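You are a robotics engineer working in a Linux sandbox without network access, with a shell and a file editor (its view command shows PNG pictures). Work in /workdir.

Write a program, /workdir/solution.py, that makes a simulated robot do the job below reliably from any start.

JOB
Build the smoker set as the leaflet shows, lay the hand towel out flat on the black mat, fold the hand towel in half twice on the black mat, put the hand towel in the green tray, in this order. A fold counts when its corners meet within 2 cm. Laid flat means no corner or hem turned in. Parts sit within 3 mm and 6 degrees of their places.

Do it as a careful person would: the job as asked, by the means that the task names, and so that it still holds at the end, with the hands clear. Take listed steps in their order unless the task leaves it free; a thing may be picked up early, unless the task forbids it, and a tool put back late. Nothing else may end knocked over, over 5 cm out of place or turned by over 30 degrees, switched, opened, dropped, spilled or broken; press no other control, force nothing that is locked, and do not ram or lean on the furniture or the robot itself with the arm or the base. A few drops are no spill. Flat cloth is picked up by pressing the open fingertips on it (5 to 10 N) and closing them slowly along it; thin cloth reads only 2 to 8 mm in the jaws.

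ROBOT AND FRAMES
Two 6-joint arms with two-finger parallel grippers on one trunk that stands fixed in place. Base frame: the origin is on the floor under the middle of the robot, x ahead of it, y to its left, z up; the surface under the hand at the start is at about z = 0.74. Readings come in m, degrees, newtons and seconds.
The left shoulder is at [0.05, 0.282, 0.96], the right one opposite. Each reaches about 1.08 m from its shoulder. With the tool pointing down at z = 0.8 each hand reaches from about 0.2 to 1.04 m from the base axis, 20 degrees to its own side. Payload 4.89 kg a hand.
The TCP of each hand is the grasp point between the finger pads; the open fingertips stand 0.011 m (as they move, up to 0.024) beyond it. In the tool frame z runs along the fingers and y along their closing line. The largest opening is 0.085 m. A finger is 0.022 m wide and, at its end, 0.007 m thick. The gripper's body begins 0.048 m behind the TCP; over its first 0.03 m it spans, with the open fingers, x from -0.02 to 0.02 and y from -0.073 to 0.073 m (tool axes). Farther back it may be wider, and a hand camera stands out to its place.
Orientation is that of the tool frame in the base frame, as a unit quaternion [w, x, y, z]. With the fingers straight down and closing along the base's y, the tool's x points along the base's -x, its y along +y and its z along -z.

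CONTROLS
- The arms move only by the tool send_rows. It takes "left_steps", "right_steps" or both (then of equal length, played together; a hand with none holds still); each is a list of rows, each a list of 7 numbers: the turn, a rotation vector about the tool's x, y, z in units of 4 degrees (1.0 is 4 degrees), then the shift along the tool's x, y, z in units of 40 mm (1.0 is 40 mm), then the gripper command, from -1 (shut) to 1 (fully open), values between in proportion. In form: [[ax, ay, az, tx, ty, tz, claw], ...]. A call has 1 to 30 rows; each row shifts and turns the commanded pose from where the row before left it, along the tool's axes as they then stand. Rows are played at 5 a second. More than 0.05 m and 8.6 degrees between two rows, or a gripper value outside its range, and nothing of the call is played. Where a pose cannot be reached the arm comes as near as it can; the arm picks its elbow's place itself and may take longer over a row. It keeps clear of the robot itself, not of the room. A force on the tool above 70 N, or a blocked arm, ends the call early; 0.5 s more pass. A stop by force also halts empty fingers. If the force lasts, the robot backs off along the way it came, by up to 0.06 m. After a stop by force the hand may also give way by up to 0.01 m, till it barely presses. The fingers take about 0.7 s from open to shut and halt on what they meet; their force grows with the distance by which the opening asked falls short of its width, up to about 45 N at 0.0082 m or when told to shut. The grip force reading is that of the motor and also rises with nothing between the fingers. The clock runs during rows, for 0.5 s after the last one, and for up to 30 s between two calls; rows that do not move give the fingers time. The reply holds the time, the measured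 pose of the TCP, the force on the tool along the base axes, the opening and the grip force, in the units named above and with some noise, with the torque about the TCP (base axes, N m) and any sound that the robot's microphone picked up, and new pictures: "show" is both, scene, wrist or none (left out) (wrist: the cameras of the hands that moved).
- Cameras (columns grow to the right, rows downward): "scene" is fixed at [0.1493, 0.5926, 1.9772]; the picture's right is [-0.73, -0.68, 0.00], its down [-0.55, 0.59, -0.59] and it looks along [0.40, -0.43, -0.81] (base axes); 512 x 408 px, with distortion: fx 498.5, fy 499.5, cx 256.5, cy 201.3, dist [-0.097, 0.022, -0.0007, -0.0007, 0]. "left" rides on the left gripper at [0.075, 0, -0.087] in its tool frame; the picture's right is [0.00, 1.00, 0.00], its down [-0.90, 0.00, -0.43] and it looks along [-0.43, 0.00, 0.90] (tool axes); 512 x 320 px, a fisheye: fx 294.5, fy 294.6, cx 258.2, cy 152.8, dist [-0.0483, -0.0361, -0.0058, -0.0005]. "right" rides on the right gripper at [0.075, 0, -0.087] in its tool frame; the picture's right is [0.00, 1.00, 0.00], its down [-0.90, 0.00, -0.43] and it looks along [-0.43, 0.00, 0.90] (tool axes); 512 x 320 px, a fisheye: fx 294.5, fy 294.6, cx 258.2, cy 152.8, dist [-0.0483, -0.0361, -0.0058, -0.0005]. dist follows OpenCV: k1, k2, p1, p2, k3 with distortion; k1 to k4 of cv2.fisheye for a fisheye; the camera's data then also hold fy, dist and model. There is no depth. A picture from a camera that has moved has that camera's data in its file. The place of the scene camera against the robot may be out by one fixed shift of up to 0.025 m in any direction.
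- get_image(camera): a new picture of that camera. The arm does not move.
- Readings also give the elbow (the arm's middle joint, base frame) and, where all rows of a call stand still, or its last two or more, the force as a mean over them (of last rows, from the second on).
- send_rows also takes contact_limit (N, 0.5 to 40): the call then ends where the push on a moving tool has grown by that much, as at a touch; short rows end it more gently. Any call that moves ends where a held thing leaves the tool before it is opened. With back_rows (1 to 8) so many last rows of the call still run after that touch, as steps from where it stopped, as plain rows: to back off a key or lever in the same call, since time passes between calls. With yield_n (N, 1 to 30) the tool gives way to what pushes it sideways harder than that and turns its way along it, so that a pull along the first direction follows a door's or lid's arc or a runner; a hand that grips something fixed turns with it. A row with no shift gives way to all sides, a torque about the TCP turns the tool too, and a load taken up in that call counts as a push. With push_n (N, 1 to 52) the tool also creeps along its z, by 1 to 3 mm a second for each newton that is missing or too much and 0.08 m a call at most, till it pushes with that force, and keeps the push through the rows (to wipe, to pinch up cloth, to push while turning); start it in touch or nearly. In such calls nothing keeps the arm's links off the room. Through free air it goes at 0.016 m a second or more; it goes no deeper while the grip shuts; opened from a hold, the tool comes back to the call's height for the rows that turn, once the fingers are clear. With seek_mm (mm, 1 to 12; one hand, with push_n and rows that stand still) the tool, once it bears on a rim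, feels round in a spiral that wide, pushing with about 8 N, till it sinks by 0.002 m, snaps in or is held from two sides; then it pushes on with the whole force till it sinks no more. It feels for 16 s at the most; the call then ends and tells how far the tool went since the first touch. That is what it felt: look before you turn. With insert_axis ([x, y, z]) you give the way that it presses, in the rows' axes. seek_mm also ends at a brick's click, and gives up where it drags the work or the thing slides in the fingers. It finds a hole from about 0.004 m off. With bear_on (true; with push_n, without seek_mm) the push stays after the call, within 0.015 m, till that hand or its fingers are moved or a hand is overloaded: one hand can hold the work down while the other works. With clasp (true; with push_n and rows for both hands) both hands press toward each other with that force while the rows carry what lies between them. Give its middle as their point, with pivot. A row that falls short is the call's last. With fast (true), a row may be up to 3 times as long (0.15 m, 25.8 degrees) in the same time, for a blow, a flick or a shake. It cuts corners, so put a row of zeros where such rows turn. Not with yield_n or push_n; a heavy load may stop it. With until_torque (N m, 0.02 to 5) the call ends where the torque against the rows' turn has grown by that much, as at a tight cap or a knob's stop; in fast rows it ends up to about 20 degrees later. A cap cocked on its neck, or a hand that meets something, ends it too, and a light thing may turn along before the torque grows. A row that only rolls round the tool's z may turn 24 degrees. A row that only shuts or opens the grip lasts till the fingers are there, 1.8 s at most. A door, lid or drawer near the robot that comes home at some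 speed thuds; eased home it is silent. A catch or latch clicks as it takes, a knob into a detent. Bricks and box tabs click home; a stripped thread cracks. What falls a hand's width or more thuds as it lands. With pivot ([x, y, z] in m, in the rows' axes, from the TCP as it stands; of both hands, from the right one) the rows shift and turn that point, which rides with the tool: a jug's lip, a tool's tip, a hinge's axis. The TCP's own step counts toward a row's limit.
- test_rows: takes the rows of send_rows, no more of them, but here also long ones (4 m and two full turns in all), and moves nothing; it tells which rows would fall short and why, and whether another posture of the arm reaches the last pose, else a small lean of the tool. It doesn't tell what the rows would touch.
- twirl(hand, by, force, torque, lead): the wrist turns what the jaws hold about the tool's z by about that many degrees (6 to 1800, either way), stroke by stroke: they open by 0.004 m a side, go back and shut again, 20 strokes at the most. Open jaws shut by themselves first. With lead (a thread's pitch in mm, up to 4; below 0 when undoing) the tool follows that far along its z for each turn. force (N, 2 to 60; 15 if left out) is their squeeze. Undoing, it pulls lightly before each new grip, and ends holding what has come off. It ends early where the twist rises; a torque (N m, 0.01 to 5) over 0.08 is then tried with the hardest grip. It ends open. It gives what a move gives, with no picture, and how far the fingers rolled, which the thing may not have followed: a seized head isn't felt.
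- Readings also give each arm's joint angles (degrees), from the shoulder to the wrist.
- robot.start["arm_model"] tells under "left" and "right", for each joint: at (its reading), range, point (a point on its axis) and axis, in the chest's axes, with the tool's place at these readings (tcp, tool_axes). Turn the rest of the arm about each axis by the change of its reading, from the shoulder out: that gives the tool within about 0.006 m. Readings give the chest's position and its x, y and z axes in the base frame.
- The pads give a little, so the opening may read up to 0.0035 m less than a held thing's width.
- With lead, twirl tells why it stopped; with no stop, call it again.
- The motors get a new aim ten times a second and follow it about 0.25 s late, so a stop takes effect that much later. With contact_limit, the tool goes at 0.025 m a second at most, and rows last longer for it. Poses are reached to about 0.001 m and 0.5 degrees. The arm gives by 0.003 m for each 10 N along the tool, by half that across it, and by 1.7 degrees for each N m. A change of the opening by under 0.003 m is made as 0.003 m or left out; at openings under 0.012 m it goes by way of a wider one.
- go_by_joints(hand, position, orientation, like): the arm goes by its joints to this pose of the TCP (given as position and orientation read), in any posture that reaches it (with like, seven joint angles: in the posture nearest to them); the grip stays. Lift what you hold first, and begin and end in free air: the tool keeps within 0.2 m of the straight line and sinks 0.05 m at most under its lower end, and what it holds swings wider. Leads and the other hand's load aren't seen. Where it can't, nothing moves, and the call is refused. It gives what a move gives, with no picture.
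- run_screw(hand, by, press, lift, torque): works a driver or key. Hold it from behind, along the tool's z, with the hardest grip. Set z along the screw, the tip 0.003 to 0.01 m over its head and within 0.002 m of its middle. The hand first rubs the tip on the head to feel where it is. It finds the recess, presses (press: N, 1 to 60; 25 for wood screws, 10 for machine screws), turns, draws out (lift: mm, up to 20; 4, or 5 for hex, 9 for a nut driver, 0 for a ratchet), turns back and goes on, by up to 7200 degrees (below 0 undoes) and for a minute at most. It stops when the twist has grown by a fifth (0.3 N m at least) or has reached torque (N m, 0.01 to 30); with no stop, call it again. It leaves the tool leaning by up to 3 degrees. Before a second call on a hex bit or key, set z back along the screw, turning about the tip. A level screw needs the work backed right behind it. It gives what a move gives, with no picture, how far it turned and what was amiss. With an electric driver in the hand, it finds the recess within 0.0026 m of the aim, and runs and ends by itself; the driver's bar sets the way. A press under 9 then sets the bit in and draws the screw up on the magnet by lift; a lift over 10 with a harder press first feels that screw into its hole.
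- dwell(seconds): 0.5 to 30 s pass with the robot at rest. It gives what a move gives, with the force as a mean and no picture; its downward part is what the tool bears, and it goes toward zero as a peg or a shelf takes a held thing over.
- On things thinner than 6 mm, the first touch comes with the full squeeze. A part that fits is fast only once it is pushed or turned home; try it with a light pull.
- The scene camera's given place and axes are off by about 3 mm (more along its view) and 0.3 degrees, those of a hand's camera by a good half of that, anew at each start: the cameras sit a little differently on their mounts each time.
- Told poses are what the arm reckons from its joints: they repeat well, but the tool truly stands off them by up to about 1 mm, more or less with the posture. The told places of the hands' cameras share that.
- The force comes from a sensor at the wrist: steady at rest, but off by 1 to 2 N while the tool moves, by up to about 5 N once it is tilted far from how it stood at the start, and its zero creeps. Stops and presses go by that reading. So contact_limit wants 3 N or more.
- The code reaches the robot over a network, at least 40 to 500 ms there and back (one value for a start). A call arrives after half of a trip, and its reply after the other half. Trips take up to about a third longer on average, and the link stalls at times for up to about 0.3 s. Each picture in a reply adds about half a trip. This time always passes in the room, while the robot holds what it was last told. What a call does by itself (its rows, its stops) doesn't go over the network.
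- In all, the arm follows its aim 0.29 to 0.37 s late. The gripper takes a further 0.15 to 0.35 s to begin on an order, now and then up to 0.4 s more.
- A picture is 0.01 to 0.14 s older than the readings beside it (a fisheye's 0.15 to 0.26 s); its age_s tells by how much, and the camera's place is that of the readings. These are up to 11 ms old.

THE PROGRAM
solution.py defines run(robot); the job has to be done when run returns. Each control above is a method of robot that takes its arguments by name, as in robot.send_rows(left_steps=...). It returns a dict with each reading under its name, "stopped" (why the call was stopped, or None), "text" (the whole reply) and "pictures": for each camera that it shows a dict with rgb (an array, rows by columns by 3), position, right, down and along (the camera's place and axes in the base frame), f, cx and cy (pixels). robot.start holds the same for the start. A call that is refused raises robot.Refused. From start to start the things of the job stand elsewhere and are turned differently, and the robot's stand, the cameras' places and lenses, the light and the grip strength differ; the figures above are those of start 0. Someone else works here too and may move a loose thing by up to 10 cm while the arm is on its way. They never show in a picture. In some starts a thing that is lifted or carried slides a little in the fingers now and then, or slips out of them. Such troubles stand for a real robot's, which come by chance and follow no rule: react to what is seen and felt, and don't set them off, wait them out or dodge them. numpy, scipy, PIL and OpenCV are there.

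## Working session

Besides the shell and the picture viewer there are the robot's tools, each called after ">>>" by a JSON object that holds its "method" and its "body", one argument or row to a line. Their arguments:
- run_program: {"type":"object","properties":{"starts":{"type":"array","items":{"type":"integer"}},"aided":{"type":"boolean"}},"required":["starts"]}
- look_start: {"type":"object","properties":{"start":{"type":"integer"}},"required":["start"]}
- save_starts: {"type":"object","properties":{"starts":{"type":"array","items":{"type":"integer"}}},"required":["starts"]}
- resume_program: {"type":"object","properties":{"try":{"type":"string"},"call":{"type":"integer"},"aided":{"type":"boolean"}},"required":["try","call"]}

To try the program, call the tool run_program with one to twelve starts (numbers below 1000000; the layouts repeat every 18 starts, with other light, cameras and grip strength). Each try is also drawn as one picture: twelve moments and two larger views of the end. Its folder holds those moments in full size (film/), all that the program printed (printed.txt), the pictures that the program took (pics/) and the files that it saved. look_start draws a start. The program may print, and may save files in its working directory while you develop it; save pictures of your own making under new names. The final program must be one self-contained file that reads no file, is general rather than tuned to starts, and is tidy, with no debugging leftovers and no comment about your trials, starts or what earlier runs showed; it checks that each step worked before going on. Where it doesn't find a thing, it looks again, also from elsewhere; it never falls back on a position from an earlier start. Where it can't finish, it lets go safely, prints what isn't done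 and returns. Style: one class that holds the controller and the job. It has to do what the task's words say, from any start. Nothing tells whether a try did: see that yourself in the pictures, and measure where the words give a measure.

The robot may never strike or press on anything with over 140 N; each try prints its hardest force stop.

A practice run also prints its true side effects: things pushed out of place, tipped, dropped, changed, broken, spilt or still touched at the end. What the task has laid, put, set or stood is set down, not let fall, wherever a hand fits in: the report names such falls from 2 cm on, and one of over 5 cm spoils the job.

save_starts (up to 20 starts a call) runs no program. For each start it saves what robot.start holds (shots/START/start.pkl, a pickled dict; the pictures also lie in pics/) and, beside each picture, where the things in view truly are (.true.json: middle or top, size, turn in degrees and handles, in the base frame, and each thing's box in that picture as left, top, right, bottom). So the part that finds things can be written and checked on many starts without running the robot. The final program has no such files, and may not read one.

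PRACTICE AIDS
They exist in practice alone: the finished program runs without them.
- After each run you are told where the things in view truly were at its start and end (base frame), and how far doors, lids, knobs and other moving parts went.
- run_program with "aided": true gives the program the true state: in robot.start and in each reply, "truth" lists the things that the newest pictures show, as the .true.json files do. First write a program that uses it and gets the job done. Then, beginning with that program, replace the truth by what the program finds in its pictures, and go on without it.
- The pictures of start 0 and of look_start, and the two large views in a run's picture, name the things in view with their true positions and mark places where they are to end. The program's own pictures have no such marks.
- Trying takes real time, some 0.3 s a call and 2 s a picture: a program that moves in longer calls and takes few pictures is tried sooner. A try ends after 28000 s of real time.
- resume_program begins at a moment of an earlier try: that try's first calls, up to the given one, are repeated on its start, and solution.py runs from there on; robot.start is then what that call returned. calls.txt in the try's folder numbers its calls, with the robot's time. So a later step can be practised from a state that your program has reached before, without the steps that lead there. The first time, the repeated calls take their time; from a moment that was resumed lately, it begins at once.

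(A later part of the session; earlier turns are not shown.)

>>> {"method": "run_program", "body": {
  "starts": [0,1,2,3,5,6,7,9,10,12,14,16],
  "aided": true
}}

```text
start 0: the program ran to its end; ended at 186 s after 74 calls; force stops 0; side effects: none; picture: runs/007_start0/film.png
truly, at the start (base frame, m): slate serving board middle [0.844, -0.32, 0.747], turned -100.0 degrees; copper coaster middle [0.674, -0.216, 0.748], turned 95.0 degrees; small whisky glass middle [0.725, -0.334, 0.78], turned -87.0 degrees; grey chilling stone middle [0.605, -0.462, 0.752], turned -10.0 degrees; oak smoker top middle [0.637, -0.341, 0.759], turned -89.0 degrees; steel chip basket middle [0.73, -0.151, 0.751], turned -5.0 degrees; walnut smoker lid middle [0.593, -0.198, 0.757], turned 5.0 degrees; red oak chip tin middle [0.673, -0.575, 0.763], turned 80.0 degrees; blue almond dish middle [0.702, -0.472, 0.754], turned -74.0 degrees; hand towel middle [0.672, 0.35, 0.757], its own corners [[0.653, 0.395, 0.743], [0.581, 0.327, 0.745], [0.612, 0.242, 0.75], [0.725, 0.366, 0.769]], 41% lying open; black mat top [0.755, 0.045, 0.742], turned -90.0 degrees; tray top [0.905, 0.388, 0.744], turned -88.0 degrees; green tray middle [0.905, 0.388, 0.75], turned -88.0 degrees
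truly, at the end (base frame, m): slate serving board middle [0.844, -0.32, 0.747], turned -100.0 degrees; copper coaster middle [0.674, -0.216, 0.748], turned 95.0 degrees; small whisky glass middle [0.725, -0.334, 0.78], turned -87.0 degrees; grey chilling stone middle [0.605, -0.462, 0.752], turned -10.0 degrees; oak smoker top middle [0.637, -0.341, 0.759], turned -89.0 degrees; steel chip basket middle [0.73, -0.151, 0.751], turned -5.0 degrees; walnut smoker lid middle [0.593, -0.198, 0.757], turned 5.0 degrees; blue almond dish middle [0.702, -0.472, 0.754], turned -74.0 degrees; hand towel middle [0.938, 0.379, 0.76], its own corners [[0.896, 0.453, 0.747], [1.02, 0.453, 0.776], [0.958, 0.473, 0.748], [0.838, 0.449, 0.747]], 30% lying open; black mat top [0.755, 0.045, 0.742], turned -90.0 degrees; tray top [0.905, 0.388, 0.744], turned -88.0 degrees; green tray middle [0.905, 0.388, 0.75], turned -88.0 degrees; leaflet middle [1.024, -0.03, 0.873], turned -90.0 degrees
truly, parts that move: pink gift box inner wall turns from 90 (shut) to 0 (open) degrees: -0 at the start, -0 to -0 on the way, -0 at the end

start 1: the program ran to its end; ended at 473 s after 187 calls; force stops 0; side effects: none; picture: runs/007_start1/film.png
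truly, at the start (base frame, m): slate serving board middle [0.715, -0.29, 0.747], turned -90.0 degrees; copper coaster middle [0.554, -0.232, 0.748], turned -7.0 degrees; small whisky glass middle [0.595, -0.525, 0.78], turned 121.0 degrees; grey chilling stone middle [0.455, -0.248, 0.752], turned -104.0 degrees; oak smoker top middle [0.506, -0.389, 0.759], turned 176.0 degrees; steel chip basket middle [0.62, -0.174, 0.751], turned 91.0 degrees; walnut smoker lid middle [0.468, -0.184, 0.757], turned -123.0 degrees; red oak chip tin middle [0.624, -0.397, 0.763], turned 145.0 degrees; blue almond dish middle [0.467, -0.538, 0.754], turned -152.0 degrees; hand towel middle [0.52, 0.378, 0.757], its own corners [[0.501, 0.424, 0.743], [0.434, 0.347, 0.746], [0.456, 0.289, 0.754], [0.533, 0.421, 0.775]], 35% lying open; black mat top [0.605, 0.045, 0.742], turned -90.0 degrees; tray top [0.798, 0.36, 0.744], turned -81.0 degrees; green tray middle [0.798, 0.36, 0.75], turned -81.0 degrees; leaflet middle [0.874, -0.03, 0.873], turned -90.0 degrees
truly, at the end (base frame, m): slate serving board middle [0.715, -0.29, 0.747], turned -90.0 degrees; copper coaster middle [0.554, -0.232, 0.748], turned -7.0 degrees; small whisky glass middle [0.595, -0.525, 0.78], turned 121.0 degrees; grey chilling stone middle [0.455, -0.248, 0.752], turned -104.0 degrees; oak smoker top middle [0.506, -0.389, 0.759], turned 176.0 degrees; steel chip basket middle [0.62, -0.174, 0.751], turned 91.0 degrees; walnut smoker lid middle [0.468, -0.184, 0.757], turned -123.0 degrees; red oak chip tin middle [0.624, -0.397, 0.763], turned 145.0 degrees; blue almond dish middle [0.467, -0.538, 0.754], turned -152.0 degrees; hand towel middle [0.799, 0.355, 0.756], its own corners [[0.709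, 0.387, 0.755], [0.733, 0.418, 0.759], [0.743, 0.414, 0.767], [0.707, 0.397, 0.747]], 29% lying open; black mat top [0.605, 0.045, 0.742], turned -90.0 degrees; tray top [0.798, 0.36, 0.744], turned -81.0 degrees; leaflet middle [0.874, -0.03, 0.873], turned -90.0 degrees; green tray middle [0.798, 0.36, 0.75], turned -81.0 degrees; leaflet middle [1.069, 0.02, 0.873], turned 90.0 degrees
truly, parts that move: pink gift box inner wall turns from 90 (shut) to 0 (open) degrees: -0 at the start, -0 to -0 on the way, -0 at the end

start 2: the program ran to its end; ended at 425 s after 182 calls; force stops 0; side effects: none; picture: runs/007_start2/film.png
truly, at the start (base frame, m): slate serving board middle [0.862, -0.326, 0.747], turned -88.0 degrees; copper coaster middle [0.746, -0.263, 0.748], turned -89.0 degrees; small whisky glass middle [0.717, -0.341, 0.78], turned -92.0 degrees; grey chilling stone middle [0.593, -0.289, 0.752], turned 101.0 degrees; oak smoker top middle [0.614, -0.398, 0.759], turned -170.0 degrees; steel chip basket middle [0.767, -0.196, 0.752], turned 42.0 degrees; walnut smoker lid middle [0.654, -0.226, 0.757], turned -107.0 degrees; red oak chip tin middle [0.627, -0.565, 0.763], turned -51.0 degrees; blue almond dish middle [0.737, -0.5, 0.754], turned -30.0 degrees; hand towel middle [0.677, 0.318, 0.758], its own corners [[0.659, 0.368, 0.743], [0.591, 0.289, 0.745], [0.609, 0.237, 0.757], [0.694, 0.359, 0.775]], 35% lying open; black mat top [0.755, -0.005, 0.742], turned -90.0 degrees; tray top [0.91, 0.304, 0.744], turned -88.0 degrees
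truly, at the end (base frame, m): slate serving board middle [0.862, -0.326, 0.747], turned -88.0 degrees; copper coaster middle [0.746, -0.263, 0.748], turned -89.0 degrees; small whisky glass middle [0.717, -0.341, 0.78], turned -92.0 degrees; grey chilling stone middle [0.593, -0.289, 0.752], turned 101.0 degrees; oak smoker top middle [0.614, -0.398, 0.759], turned -170.0 degrees; steel chip basket middle [0.767, -0.196, 0.752], turned 42.0 degrees; walnut smoker lid middle [0.654, -0.226, 0.757], turned -107.0 degrees; red oak chip tin middle [0.627, -0.565, 0.763], turned -51.0 degrees; blue almond dish middle [0.737, -0.5, 0.754], turned -30.0 degrees; hand towel middle [0.776, -0.031, 0.749], its own corners [[0.778, 0.171, 0.753], [0.662, -0.052, 0.756], [0.863, -0.206, 0.765], [0.656, -0.064, 0.752]], 52% lying open; black mat top [0.755, -0.005, 0.742], turned -90.0 degrees; tray top [0.91, 0.304, 0.744], turned -88.0 degrees
truly, parts that move: pink gift box inner wall turns from 90 (shut) to 0 (open) degrees: -0 at the start, -0 to -0 on the way, -0 at the end; pink gift box wall top turns from 90 (shut) to 0 (open) degrees: -0 at the start, -0 to -0 on the way, -0 at the end

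start 3: the program ran to its end; ended at 533 s after 196 calls; force stops 0; side effects: none; picture: runs/007_start3/film.png
truly, at the start (base frame, m): slate serving board middle [0.715, -0.24, 0.747], turned -90.0 degrees; copper coaster middle [0.625, -0.453, 0.748], turned 21.0 degrees; small whisky glass middle [0.588, -0.261, 0.78], turned 154.0 degrees; grey chilling stone middle [0.431, -0.188, 0.752], turned -177.0 degrees; oak smoker top middle [0.475, -0.27, 0.759], turned -100.0 degrees; steel chip basket middle [0.589, -0.18, 0.751], turned -142.0 degrees; walnut smoker lid middle [0.52, -0.502, 0.757], turned -2.0 degrees; red oak chip tin middle [0.52, -0.148, 0.763], turned 77.0 degrees; blue almond dish middle [0.524, -0.373, 0.754], turned 20.0 degrees; hand towel middle [0.547, 0.412, 0.757], its own corners [[0.526, 0.46, 0.743], [0.464, 0.377, 0.745], [0.496, 0.312, 0.746], [0.558, 0.456, 0.775]], 36% lying open; black mat top [0.605, 0.095, 0.742], turned -90.0 degrees; tray top [0.767, 0.407, 0.744], turned -86.0 degrees; leaflet middle [0.874, 0.02, 0.873], turned -90.0 degrees; green tray middle [0.767, 0.407, 0.75], turned -86.0 degrees
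truly, at the end (base frame, m): slate serving board middle [0.715, -0.24, 0.747], turned -90.0 degrees; copper coaster middle [0.625, -0.453, 0.748], turned 21.0 degrees; small whisky glass middle [0.588, -0.261, 0.78], turned 154.0 degrees; oak smoker top middle [0.475, -0.27, 0.759], turned -100.0 degrees; walnut smoker lid middle [0.52, -0.502, 0.757], turned -2.0 degrees; red oak chip tin middle [0.52, -0.148, 0.763], turned 77.0 degrees; blue almond dish middle [0.524, -0.373, 0.754], turned 20.0 degrees; hand towel middle [0.773, 0.4, 0.756], its own corners [[0.694, 0.418, 0.753], [0.687, 0.439, 0.747], [0.702, 0.47, 0.754], [0.691, 0.449, 0.749]], 30% lying open; black mat top [0.605, 0.095, 0.742], turned -90.0 degrees; tray top [0.767, 0.407, 0.744], turned -86.0 degrees; leaflet middle [0.874, 0.02, 0.873], turned -90.0 degrees; green tray middle [0.767, 0.407, 0.75], turned -86.0 degrees
truly, parts that move: pink gift box inner wall turns from 90 (shut) to 0 (open) degrees: -0 at the start, -0 to -0 on the way, -0 at the end; pink gift box wall top turns from 90 (shut) to 0 (open) degrees: -0 at the start, -0 to -0 on the way, -0 at the end

start 5: the program ran to its end; ended at 253 s after 191 calls; force stops 0; side effects: none; picture: runs/007_start5/film.png
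truly, at the start (base frame, m): slate serving board middle [0.878, -0.271, 0.747], turned 176.0 degrees; copper coaster middle [0.653, -0.49, 0.748], turned -102.0 degrees; small whisky glass middle [0.667, -0.308, 0.78], turned -58.0 degrees; grey chilling stone middle [0.668, -0.154, 0.752], turned 57.0 degrees; oak smoker top middle [0.524, -0.256, 0.759], turned -106.0 degrees; steel chip basket middle [0.521, -0.162, 0.751], turned -16.0 degrees; walnut smoker lid middle [0.696, -0.221, 0.757], turned -175.0 degrees; red oak chip tin middle [0.562, -0.353, 0.763], turned 97.0 degrees; blue almond dish middle [0.535, -0.502, 0.754], turned -54.0 degrees; hand towel middle [0.575, 0.369, 0.759], its own corners [[0.541, 0.411, 0.743], [0.504, 0.304, 0.745], [0.534, 0.269, 0.767], [0.71, 0.448, 0.743]], 41% lying open; black mat top [0.655, 0.095, 0.742], turned -90.0 degrees; tray top [0.857, 0.421, 0.744], turned -79.0 degrees; green tray middle [0.857, 0.421, 0.75], turned -79.0 degrees
truly, at the end (base frame, m): slate serving board middle [0.878, -0.271, 0.747], turned 176.0 degrees; copper coaster middle [0.653, -0.49, 0.748], turned -102.0 degrees; small whisky glass middle [0.667, -0.308, 0.78], turned -58.0 degrees; grey chilling stone middle [0.668, -0.154, 0.752], turned 57.0 degrees; oak smoker top middle [0.524, -0.256, 0.759], turned -106.0 degrees; steel chip basket middle [0.521, -0.162, 0.751], turned -16.0 degrees; walnut smoker lid middle [0.696, -0.221, 0.757], turned -175.0 degrees; red oak chip tin middle [0.562, -0.353, 0.763], turned 97.0 degrees; blue almond dish middle [0.535, -0.502, 0.754], turned -54.0 degrees; hand towel middle [0.635, 0.104, 0.748], its own corners [[0.454, 0.172, 0.749], [0.571, -0.054, 0.747], [0.805, 0.013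, 0.745], [0.704, 0.265, 0.745]], 87% lying open; black mat top [0.655, 0.095, 0.742], turned -90.0 degrees; tray top [0.857, 0.421, 0.744], turned -79.0 degrees; leaflet middle [0.921, 0.023, 0.873], turned -90.0 degrees
truly, parts that move: pink gift box inner wall turns from 90 (shut) to 0 (open) degrees: -0 at the start, -0 to -0 on the way, -0 at the end

start 6: the program ran to its end; ended at 430 s after 165 calls; force stops 0; side effects: none; picture: runs/007_start6/film.png
truly, at the start (base frame, m): slate serving board middle [0.712, -0.296, 0.747], turned -88.0 degrees; copper coaster middle [0.608, -0.217, 0.748], turned -95.0 degrees; small whisky glass middle [0.591, -0.353, 0.78], turned -80.0 degrees; grey chilling stone middle [0.577, -0.439, 0.752], turned 26.0 degrees; oak smoker top middle [0.479, -0.335, 0.759], turned -20.0 degrees; steel chip basket middle [0.58, -0.149, 0.751], turned 73.0 degrees; walnut smoker lid middle [0.508, -0.231, 0.757], turned 60.0 degrees; red oak chip tin middle [0.561, -0.553, 0.763], turned -38.0 degrees; blue almond dish middle [0.479, -0.453, 0.754], turned 84.0 degrees; hand towel middle [0.497, 0.345, 0.757], its own corners [[0.492, 0.396, 0.743], [0.407, 0.337, 0.745], [0.409, 0.271, 0.752], [0.522, 0.385, 0.77]], 36% lying open; black mat top [0.605, 0.045, 0.742], turned -90.0 degrees; tray top [0.769, 0.365, 0.744], turned -80.0 degrees; green tray middle [0.769, 0.365, 0.75], turned -80.0 degrees; leaflet middle [0.874, -0.03, 0.873], turned -90.0 degrees
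truly, at the end (base frame, m): slate serving board middle [0.712, -0.296, 0.747], turned -88.0 degrees; copper coaster middle [0.608, -0.217, 0.748], turned -95.0 degrees; small whisky glass middle [0.591, -0.353, 0.78], turned -80.0 degrees; grey chilling stone middle [0.577, -0.439, 0.752], turned 26.0 degrees; oak smoker top middle [0.479, -0.335, 0.759], turned -20.0 degrees; steel chip basket middle [0.58, -0.149, 0.751], turned 73.0 degrees; walnut smoker lid middle [0.508, -0.231, 0.757], turned 60.0 degrees; red oak chip tin middle [0.561, -0.553, 0.763], turned -38.0 degrees; blue almond dish middle [0.479, -0.453, 0.754], turned 84.0 degrees; hand towel middle [0.782, 0.362, 0.764], its own corners [[0.731, 0.354, 0.747], [0.689, 0.305, 0.75], [0.752, 0.421, 0.747], [0.758, 0.456, 0.747]], 28% lying open; black mat top [0.605, 0.045, 0.742], turned -90.0 degrees; tray top [0.769, 0.365, 0.744], turned -80.0 degrees; green tray middle [0.769, 0.365, 0.75], turned -80.0 degrees; leaflet middle [0.874, -0.03, 0.873], turned -90.0 degrees
truly, parts that move: pink gift box inner wall turns from 90 (shut) to 0 (open) degrees: -0 at the start, -0 to -0 on the way, -0 at the end

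start 7: the program ran to its end; ended at 190 s after 87 calls; force stops 0; side effects: none; picture: runs/007_start7/film.png
truly, at the start (base frame, m): slate serving board middle [0.712, -0.285, 0.747], turned -90.0 degrees; copper coaster middle [0.479, -0.243, 0.748], turned 157.0 degrees; small whisky glass middle [0.579, -0.366, 0.78], turned 156.0 degrees; grey chilling stone middle [0.434, -0.368, 0.752], turned 95.0 degrees; oak smoker top middle [0.566, -0.494, 0.759], turned 24.0 degrees; steel chip basket middle [0.624, -0.19, 0.751], turned 3.0 degrees; walnut smoker lid middle [0.527, -0.165, 0.757], turned 2.0 degrees; red oak chip tin middle [0.501, -0.321, 0.763], turned 0.0 degrees; blue almond dish middle [0.814, -0.392, 0.754], turned -18.0 degrees; hand towel middle [0.516, 0.329, 0.76], its own corners [[0.492, 0.374, 0.743], [0.446, 0.267, 0.746], [0.474, 0.233, 0.772], [0.505, 0.372, 0.772]], 30% lying open; black mat top [0.605, 0.045, 0.742], turned -90.0 degrees; tray top [0.752, 0.368, 0.744], turned -90.0 degrees; green tray middle [0.752, 0.368, 0.75], turned -90.0 degrees; leaflet middle [0.874, -0.03, 0.873], turned -90.0 degrees
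truly, at the end (base frame, m): slate serving board middle [0.712, -0.285, 0.747], turned -90.0 degrees; copper coaster middle [0.479, -0.243, 0.748], turned 157.0 degrees; small whisky glass middle [0.579, -0.366, 0.78], turned 156.0 degrees; grey chilling stone middle [0.434, -0.368, 0.752], turned 95.0 degrees; oak smoker top middle [0.566, -0.494, 0.759], turned 24.0 degrees; steel chip basket middle [0.624, -0.19, 0.751], turned 3.0 degrees; walnut smoker lid middle [0.527, -0.165, 0.757], turned 2.0 degrees; red oak chip tin middle [0.501, -0.321, 0.763], turned 0.0 degrees; blue almond dish middle [0.814, -0.392, 0.754], turned -18.0 degrees; hand towel middle [0.756, 0.348, 0.76], its own corners [[0.712, 0.418, 0.748], [0.661, 0.34, 0.747], [0.695, 0.41, 0.758], [0.696, 0.43, 0.752]], 27% lying open; black mat top [0.605, 0.045, 0.742], turned -90.0 degrees; tray top [0.752, 0.368, 0.744], turned -90.0 degrees; green tray middle [0.752, 0.368, 0.75], turned -90.0 degrees; leaflet middle [0.874, -0.03, 0.873], turned -90.0 degrees
truly, parts that move: pink gift box inner wall turns from 90 (shut) to 0 (open) degrees: -0 at the start, -0 to -0 on the way, -0 at the end

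start 9: the program ran to its end; ended at 275 s after 100 calls; force stops 0; side effects: none; picture: runs/007_start9/film.png
truly, at the start (base frame, m): slate serving board middle [0.815, -0.29, 0.747], turned -90.0 degrees; copper coaster middle [0.708, -0.284, 0.748], turned -101.0 degrees; small whisky glass middle [0.7, -0.373, 0.78], turned -81.0 degrees; grey chilling stone middle [0.612, -0.19, 0.752], turned -55.0 degrees; oak smoker top middle [0.595, -0.332, 0.759], turned -104.0 degrees; steel chip basket middle [0.696, -0.216, 0.751], turned -91.0 degrees; walnut smoker lid middle [0.615, -0.249, 0.757], turned -177.0 degrees; red oak chip tin middle [0.643, -0.475, 0.763], turned 125.0 degrees; blue almond dish middle [0.744, -0.532, 0.754], turned 78.0 degrees; hand towel middle [0.625, 0.39, 0.758], its own corners [[0.586, 0.431, 0.743], [0.553, 0.33, 0.746], [0.598, 0.286, 0.763], [0.625, 0.436, 0.767]], 36% lying open; black mat top [0.705, 0.045, 0.742], turned -90.0 degrees; tray top [0.906, 0.345, 0.744], turned -109.0 degrees; green tray middle [0.906, 0.345, 0.75], turned -109.0 degrees
truly, at the end (base frame, m): slate serving board middle [0.815, -0.29, 0.747], turned -90.0 degrees; copper coaster middle [0.708, -0.284, 0.748], turned -101.0 degrees; small whisky glass middle [0.7, -0.373, 0.78], turned -81.0 degrees; grey chilling stone middle [0.612, -0.19, 0.752], turned -55.0 degrees; oak smoker top middle [0.595, -0.332, 0.759], turned -104.0 degrees; steel chip basket middle [0.696, -0.216, 0.751], turned -91.0 degrees; walnut smoker lid middle [0.615, -0.249, 0.757], turned -177.0 degrees; red oak chip tin middle [0.643, -0.475, 0.763], turned 125.0 degrees; blue almond dish middle [0.744, -0.532, 0.754], turned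 78.0 degrees; hand towel middle [0.937, 0.329, 0.761], its own corners [[0.925, 0.412, 0.747], [1.015, 0.395, 0.765], [0.992, 0.402, 0.752], [0.867, 0.423, 0.749]], 29% lying open; black mat top [0.705, 0.045, 0.742], turned -90.0 degrees; tray top [0.906, 0.345, 0.744], turned -109.0 degrees; leaflet middle [0.974, -0.03, 0.873], turned -90.0 degrees; green tray middle [0.906, 0.345, 0.75], turned -109.0 degrees; leaflet middle [1.169, 0.02, 0.873], turned 90.0 degrees
truly, parts that move: pink gift box inner wall turns from 90 (shut) to 0 (open) degrees: -0 at the start, -0 to -0 on the way, -0 at the end; pink gift box wall top turns from 90 (shut) to 0 (open) degrees: -0 at the start, -0 to -0 on the way, -0 at the end

start 10: the program ran to its end; ended at 327 s after 137 calls; force stops 0; side effects: none; picture: runs/007_start10/film.png
truly, at the start (base frame, m): slate serving board middle [0.765, -0.371, 0.747], turned -8.0 degrees; copper coaster middle [0.716, -0.515, 0.748], turned 155.0 degrees; small whisky glass middle [0.59, -0.609, 0.78], turned 153.0 degrees; grey chilling stone middle [0.476, -0.317, 0.752], turned 0.0 degrees; oak smoker top middle [0.484, -0.387, 0.759], turned -10.0 degrees; steel chip basket middle [0.721, -0.22, 0.751], turned 45.0 degrees; walnut smoker lid middle [0.501, -0.48, 0.757], turned 171.0 degrees; red oak chip tin middle [0.59, -0.246, 0.763], turned -22.0 degrees; blue almond dish middle [0.582, -0.471, 0.754], turned 29.0 degrees; hand towel middle [0.524, 0.324, 0.757], its own corners [[0.517, 0.374, 0.743], [0.431, 0.309, 0.746], [0.433, 0.258, 0.75], [0.575, 0.325, 0.768]], 39% lying open; black mat top [0.605, -0.005, 0.742], turned -90.0 degrees; tray top [0.764, 0.328, 0.744], turned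 -96.0 degrees; leaflet middle [0.874, -0.08, 0.873], turned -90.0 degrees; green tray middle [0.764, 0.328, 0.75], turned -96.0 degrees
truly, at the end (base frame, m): slate serving board middle [0.765, -0.371, 0.747], turned -8.0 degrees; copper coaster middle [0.716, -0.515, 0.748], turned 155.0 degrees; small whisky glass middle [0.59, -0.609, 0.78], turned 153.0 degrees; grey chilling stone middle [0.476, -0.317, 0.752], turned 0.0 degrees; oak smoker top middle [0.484, -0.387, 0.759], turned -10.0 degrees; steel chip basket middle [0.721, -0.22, 0.751], turned 45.0 degrees; walnut smoker lid middle [0.501, -0.48, 0.757], turned 171.0 degrees; red oak chip tin middle [0.59, -0.246, 0.763], turned -22.0 degrees; blue almond dish middle [0.582, -0.471, 0.754], turned 29.0 degrees; hand towel middle [0.758, 0.315, 0.759], its own corners [[0.8, 0.371, 0.747], [0.827, 0.363, 0.762], [0.831, 0.386, 0.751], [0.824, 0.384, 0.747]], 28% lying open; black mat top [0.605, -0.005, 0.742], turned -90.0 degrees; tray top [0.764, 0.329, 0.744], turned -96.0 degrees; green tray middle [0.764, 0.329, 0.75], turned -96.0 degrees; leaflet middle [0.874, -0.08, 0.873], turned -90.0 degrees
truly, parts that move: pink gift box inner wall turns from 90 (shut) to 0 (open) degrees: -0 at the start, -0 to -0 on the way, -0 at the end

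start 12: the program ran to its end; ended at 258 s after 100 calls; force stops 0; side effects: none; picture: runs/007_start12/film.png
truly, at the start (base frame, m): slate serving board middle [0.884, -0.352, 0.747], turned -159.0 degrees; copper coaster middle [0.628, -0.497, 0.748], turned -176.0 degrees; small whisky glass middle [0.69, -0.285, 0.78], turned -88.0 degrees; grey chilling stone middle [0.664, -0.197, 0.752], turned -123.0 degrees; oak smoker top middle [0.552, -0.388, 0.759], turned 113.0 degrees; steel chip basket middle [0.576, -0.203, 0.751], turned 143.0 degrees; walnut smoker lid middle [0.565, -0.289, 0.757], turned -20.0 degrees; red oak chip tin middle [0.504, -0.503, 0.763], turned 85.0 degrees; blue almond dish middle [0.753, -0.5, 0.754], turned -118.0 degrees; hand towel middle [0.592, 0.36, 0.757], its own corners [[0.569, 0.405, 0.743], [0.505, 0.326, 0.746], [0.531, 0.271, 0.76], [0.604, 0.407, 0.764]], 36% lying open; black mat top [0.655, 0.045, 0.742], turned -90.0 degrees; tray top [0.841, 0.362, 0.744], turned -107.0 degrees; green tray middle [0.841, 0.362, 0.75], turned -107.0 degrees
truly, at the end (base frame, m): slate serving board middle [0.884, -0.352, 0.747], turned -159.0 degrees; copper coaster middle [0.628, -0.497, 0.748], turned -176.0 degrees; small whisky glass middle [0.69, -0.285, 0.78], turned -88.0 degrees; grey chilling stone middle [0.664, -0.197, 0.752], turned -123.0 degrees; oak smoker top middle [0.552, -0.388, 0.759], turned 113.0 degrees; steel chip basket middle [0.576, -0.203, 0.751], turned 143.0 degrees; walnut smoker lid middle [0.565, -0.289, 0.757], turned -20.0 degrees; red oak chip tin middle [0.504, -0.503, 0.763], turned 85.0 degrees; blue almond dish middle [0.753, -0.5, 0.754], turned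 -118.0 degrees; hand towel middle [0.866, 0.346, 0.764], its own corners [[0.839, 0.404, 0.747], [0.847, 0.449, 0.747], [0.842, 0.311, 0.747], [0.757, 0.31, 0.747]], 29% lying open; black mat top [0.655, 0.045, 0.742], turned -90.0 degrees; tray top [0.841, 0.362, 0.744], turned -107.0 degrees; leaflet middle [0.924, -0.03, 0.873], turned -90.0 degrees; green tray middle [0.841, 0.362, 0.75], turned -107.0 degrees
truly, parts that move: pink gift box inner wall turns from 90 (shut) to 0 (open) degrees: -0 at the start, -0 to -0 on the way, -0 at the end; pink gift box wall top turns from 90 (shut) to 0 (open) degrees: -0 at the start, -0 to -0 on the way, -0 at the end

start 14: the program ran to its end; ended at 293 s after 121 calls; force stops 0; side effects: none; picture: runs/007_start14/film.png
truly, at the start (base frame, m): slate serving board middle [0.881, -0.382, 0.747], turned -90.0 degrees; copper coaster middle [0.778, -0.332, 0.748], turned 63.0 degrees; small whisky glass middle [0.7, -0.552, 0.78], turned 53.0 degrees; grey chilling stone middle [0.799, -0.247, 0.753], turned -73.0 degrees; oak smoker top middle [0.736, -0.438, 0.759], turned 116.0 degrees; steel chip basket middle [0.977, -0.433, 0.751], turned 72.0 degrees; walnut smoker lid middle [0.803, -0.567, 0.757], turned -22.0 degrees; red oak chip tin middle [0.638, -0.364, 0.763], turned -102.0 degrees; blue almond dish middle [0.679, -0.278, 0.754], turned -69.0 degrees; hand towel middle [0.72, 0.244, 0.758], its own corners [[0.715, 0.298, 0.743], [0.631, 0.235, 0.745], [0.635, 0.164, 0.753], [0.748, 0.276, 0.783]], 37% lying open; black mat top [0.805, -0.055, 0.742], turned -90.0 degrees; tray top [0.976, 0.28, 0.744], turned -83.0 degrees
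truly, at the end (base frame, m): slate serving board middle [0.881, -0.382, 0.747], turned -90.0 degrees; copper coaster middle [0.778, -0.332, 0.748], turned 63.0 degrees; small whisky glass middle [0.7, -0.552, 0.78], turned 53.0 degrees; grey chilling stone middle [0.799, -0.247, 0.753], turned -73.0 degrees; oak smoker top middle [0.736, -0.438, 0.759], turned 116.0 degrees; walnut smoker lid middle [0.803, -0.567, 0.757], turned -22.0 degrees; red oak chip tin middle [0.638, -0.364, 0.763], turned -102.0 degrees; blue almond dish middle [0.679, -0.278, 0.754], turned -69.0 degrees; hand towel middle [0.989, 0.272, 0.765], its own corners [[1.071, 0.217, 0.747], [1.047, 0.314, 0.747], [1.009, 0.376, 0.747], [1.079, 0.207, 0.763]], 28% lying open; black mat top [0.805, -0.055, 0.742], turned -90.0 degrees; tray top [0.976, 0.28, 0.744], turned -83.0 degrees; green tray middle [0.976, 0.28, 0.75], turned -83.0 degrees; leaflet middle [1.074, -0.13, 0.873], turned -90.0 degrees
truly, parts that move: pink gift box inner wall turns from 90 (shut) to 0 (open) degrees: -0 at the start, -0 to -0 on the way, -0 at the end; pink gift box wall top turns from 90 (shut) to 0 (open) degrees: -0 at the start, -0 to -0 on the way, -0 at the end

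start 16: the program ran to its end; ended at 210 s after 83 calls; force stops 0; side effects: none; picture: runs/007_start16/film.png
truly, at the start (base frame, m): slate serving board middle [0.77, 0.006, 0.747], turned 57.0 degrees; copper coaster middle [0.533, 0.16, 0.748], turned -117.0 degrees; small whisky glass middle [0.58, 0.053, 0.78], turned -103.0 degrees; grey chilling stone middle [0.444, 0.217, 0.752], turned 55.0 degrees; oak smoker top middle [0.471, 0.025, 0.759], turned -79.0 degrees; steel chip basket middle [0.589, 0.239, 0.751], turned -37.0 degrees; walnut smoker lid middle [0.424, 0.141, 0.757], turned -121.0 degrees; red oak chip tin middle [0.526, -0.136, 0.763], turned -174.0 degrees; blue almond dish middle [0.602, -0.045, 0.754], turned 64.0 degrees; hand towel middle [0.523, 0.826, 0.757], its own corners [[0.487, 0.865, 0.743], [0.453, 0.765, 0.745], [0.491, 0.723, 0.763], [0.521, 0.874, 0.767]], 35% lying open; black mat top [0.605, 0.445, 0.742], turned -90.0 degrees; tray top [0.787, 0.773, 0.744], turned -105.0 degrees
truly, at the end (base frame, m): slate serving board middle [0.77, 0.006, 0.747], turned 57.0 degrees; copper coaster middle [0.533, 0.16, 0.748], turned -117.0 degrees; small whisky glass middle [0.58, 0.053, 0.78], turned -103.0 degrees; grey chilling stone middle [0.444, 0.217, 0.752], turned 55.0 degrees; oak smoker top middle [0.471, 0.025, 0.759], turned -79.0 degrees; steel chip basket middle [0.589, 0.239, 0.751], turned -37.0 degrees; walnut smoker lid middle [0.424, 0.141, 0.757], turned -121.0 degrees; red oak chip tin middle [0.526, -0.136, 0.763], turned -174.0 degrees; blue almond dish middle [0.602, -0.045, 0.754], turned 64.0 degrees; hand towel middle [0.54, 0.483, 0.753], its own corners [[0.488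, 0.578, 0.745], [0.436, 0.416, 0.745], [0.498, 0.568, 0.761], [0.501, 0.571, 0.756]], 34% lying open; black mat top [0.605, 0.445, 0.742], turned -90.0 degrees; tray top [0.787, 0.773, 0.744], turned -105.0 degrees; pink gift box right front ear middle [0.487, -0.431, 0.741], turned to -0.0 degrees (shut 90.0, open 0.0); pink gift box front wall middle [0.59, -0.43, 0.741], turned to -0.0 degrees (shut 90.0, open 0.0); pink gift box wall top middle [0.59, -0.4, 0.741], turned to -0.0 degrees (shut 90.0, open 0.0); pink gift box inner wall middle [0.59, -0.371, 0.741], turned to -0.0 degrees (shut 90.0, open 0.0)
truly, parts that move: pink gift box inner wall turns from 90 (shut) to 0 (open) degrees: -0 at the start, -0 to -0 on the way, -0 at the end; pink gift box wall top turns from 90 (shut) to 0 (open) degrees: -0 at the start, -0 to -0 on the way, -0 at the end; pink gift box front wall turns from 90 (shut) to 0 (open) degrees: -0 at the start, -0 to -0 on the way, -0 at the end; pink gift box right front ear turns from 90 (shut) to 0 (open) degrees: -0 at the start, -0 to -0 on the way, -0 at the end; pink gift box left front ear turns from 90 (shut) to 0 (open) degrees: -0 at the start, -0 to -0 on the way, -0 at the end
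```

```bash
cd /workdir; for d in runs/007*; do echo $d $(grep -v '^ #' $d/log.txt | sed -E 's/TOWEL pics.*area ([0-9.]+).*\]\], ([0-9.]+), .*/T\1(\2)/; s/PINCH.*-> (.*\]) \[.*/P\1/; s/^ENV.*//' | tr -d "' " | tr '\n' ' ' | cut -c1-420); done
```

```text
runs/007_start0 VARIANT0.0080.030.0231 T0.45(0.41) P[right] T0.93(0.86) P[left,right] T1.05(0.98) FLAT P[left,right] FOLD1True T0.55(0.52) P[left] FOLD2True T0.34(0.33) P[left] TRAYTrue T0.32(0.3)
runs/007_start1 VARIANT0.0120.040.031 T0.38(0.35) P[left] T0.63(0.58) P[left,right] T0.43(0.41) P[left,right] T0.54(0.5) P[left] T0.38(0.36) P[left,right] T0.41(0.4) P[left,right] T0.46(0.42) P[left] T0.73(0.67) P[left,right] T1.03(0.95) P[left,right] T1.05(0.97) P[left,right] T1.10(1.0) P[left,right] T1.06(0.98) FLAT P[left,right] FOLD1True T0.55(0.52) P[left] FOLD2True T0.29(0.28) P[left] TRAYTrue T0.30(0.29)
runs/007_start10 VARIANT0.0120.040.03-1 T0.43(0.39) P[left] T0.70(0.65) P[left] T0.72(0.67) P[left,right] T1.02(0.92) P[left,right] T1.04(0.94) P[left,right] T1.11(1.0) P[left,right] T1.07(0.98) P[left,right] T1.00(0.92) FLAT P[left,right] FOLD1True T0.59(0.55) P[left] FOLD2True T0.30(0.29) P[left] TRAYTrue T0.30(0.28)
runs/007_start12 VARIANT0.0080.030.023-1 T0.38(0.36) P[left] T0.58(0.55) P[left,right] T0.52(0.5) P[left,right] T1.08(1.0) P[left,right] T1.03(0.95) FLAT P[left,right] FOLD1True T0.55(0.51) P[left] FOLD2True T0.36(0.34) P[left] TRAYTrue T0.28(0.29)
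runs/007_start14 VARIANT0.0080.030.023-1 T0.39(0.37) P[right] T0.75(0.71) P[left,right] T1.07(1.0) P[left,right] T1.07(1.0) P[left,right] T1.06(1.0) P[left,right] T1.06(1.0) P[left,right] T1.04(0.99) FLAT NOTTHEREpic38 P[] FOLD1False T1.04(0.99) P[left] FOLD2True T0.49(0.48) P[left] TRAYTrue T0.27(0.28)
runs/007_start16 VARIANT0.0080.030.023-1 T0.37(0.35) P[] T0.40(0.38) P[left] T0.88(0.84) P[left,right] T0.98(0.92) FLAT P[left,right] FOLD1True T0.51(0.49) P[left] FOLD2True T0.33(0.33) P[] TRAYFalse T0.37(0.34)
runs/007_start2 VARIANT0.0080.030.0231 T0.38(0.35) P[left] T0.60(0.56) P[left,right] T0.52(0.48) P[left,right] T0.53(0.52) P[right] T0.41(0.39) P[left,right] T0.52(0.5) P[left,right] T0.54(0.51) P[right] T0.41(0.4) P[left,right] T0.50(0.48) P[left,right] SHORTleft[0.783,0.104,1.086]0.332 SHORTright[0.782,-0.12,1.086]0.262 SHORTleft[0.783,0.21,1.086]0.375 SHORTright[0.782,-0.16,1.086]0.255 SHORTleft[0.753,0.112,1.075]0.284 SHORTrigh
runs/007_start3 VARIANT0.0120.040.031 T0.39(0.36) P[] T0.42(0.39) P[] T0.43(0.39) P[] T0.43(0.4) P[left] T0.67(0.63) T0.68(0.63) P[right] T0.77(0.72) P[left,right] T0.85(0.78) P[left,right] T1.09(0.99) P[left,right] T1.09(1.0) P[left,right] T1.08(0.98) P[left,right] T1.08(0.99) P[left,right] T1.10(1.0) P[left,right] T1.02(0.92) FLAT P[left,right] FOLD1True T0.58(0.55) P[left] FOLD2True T0.31(0.29) P[left] TRAYTrue T0.32(0.3)
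runs/007_start5 VARIANT0.0120.040.03-1 T0.45(0.41) P[left] T0.62(0.58) P[left,right] SHORTleft[0.682,0.202,1.086]0.263 SHORTright[0.682,-0.008,1.086]0.315 SHORTleft[0.682,0.315,1.086]0.282 SHORTright[0.682,-0.055,1.086]0.31 SHORTleft[0.652,0.217,1.075]0.154 SHORTright[0.652,-0.023,1.075]0.234 T0.97(0.87) SHORTleft[0.7,0.248,0.845]0.161 SHORTright[0.791,0.023,0.845]0.32 SHORTleft[0.7,0.248,0.773]0.228 SHORTright[0.791,0.023,0.773]0.
runs/007_start6 VARIANT0.0080.030.023-1 T0.40(0.36) P[left] T0.75(0.71) P[left,right] T1.08(1.0) P[left,right] T1.09(1.0) P[left,right] T1.08(0.99) P[left,right] T0.96(0.89) P[left,right] T1.09(1.0) P[left,right] T1.10(1.0) P[left,right] T1.10(1.0) P[left,right] T1.03(0.93) FLAT P[left,right] FOLD1True T0.55(0.51) P[left] FOLD2True T0.35(0.33) P[left] TRAYTrue T0.28(0.28)
runs/007_start7 VARIANT0.0120.040.031 T0.32(0.3) P[right] T0.75(0.7) P[left,right] T1.08(0.99) P[left,right] T1.03(0.95) FLAT P[left,right] FOLD1True T0.59(0.56) P[left] FOLD2True T0.30(0.3) P[left] TRAYTrue T0.29(0.27)
runs/007_start9 VARIANT0.0080.030.0231 T0.39(0.36) P[left] T0.64(0.6) P[left,right] T0.82(0.76) P[left,right] T1.04(0.97) P[left,right] T1.04(0.95) FLAT P[left,right] FOLD1True T0.55(0.51) P[left] FOLD2True T0.35(0.33) P[left] TRAYTrue T0.28(0.29)
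```

```bash
cd /workdir && ls && wc -l src/* && cat build.sh && cat solution.py
```

```text
__pycache__
build.sh
dev.py
lib.py
main.py
pics
runs
shots
solution.py
src
start0
tools
view
  161 src/00_head.py
  107 src/10_motion.py
  262 src/20_vision.py
  345 src/40_towel.py
    3 src/90_tail.py
  878 total
#!/bin/bash
cd /workdir; cat src/*.py > main.py
import sys; sys.path.insert(0,'/workdir')
from dev import *
def run(robot):
    j=Dev(robot)
    try:
        j.survey(); j.keep('survey'); log('ENV',r3(j.mat),j.mat_yaw,j.table_near,j.table_left,j.tray)
        v=int(round(robot.start['left_position'][0]*1e4))
        j.inset,j.fold_gap,j.short=[(0.008,0.03,0.023),(0.012,0.04,0.03)][v%2]
        j.tray_inset=0.012; side=[-1,1][v//2%2]
        log('VARIANT',j.inset,j.fold_gap,j.short,side)
        towel,shape=j.spread_towel(j.on_mat(-0.07,0.3)); log('FLAT')
        log('FOLD1',j.fold_over(towel,shape,-heading(shape['yaw']),HANDS,0.004))
        towel=j.look_at_towel(shape['centre']-0.06*heading(shape['yaw']),0.009); shape=j.towel_rectangle(towel)
        log('FOLD2',j.fold_over(towel,shape,heading(shape['yaw']+90),['left'],0.008))
        towel=j.look_at_towel(shape['centre']+0.06*heading(shape['yaw']+90),0.014); shape=j.towel_rectangle(towel)
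        log('TRAY',j.put_in_tray(towel,shape,side*heading(shape['yaw']+90)))
        j.look_at_towel(j.tray[:2],0.016)
    except Exception:
        log(traceback.format_exc())
```

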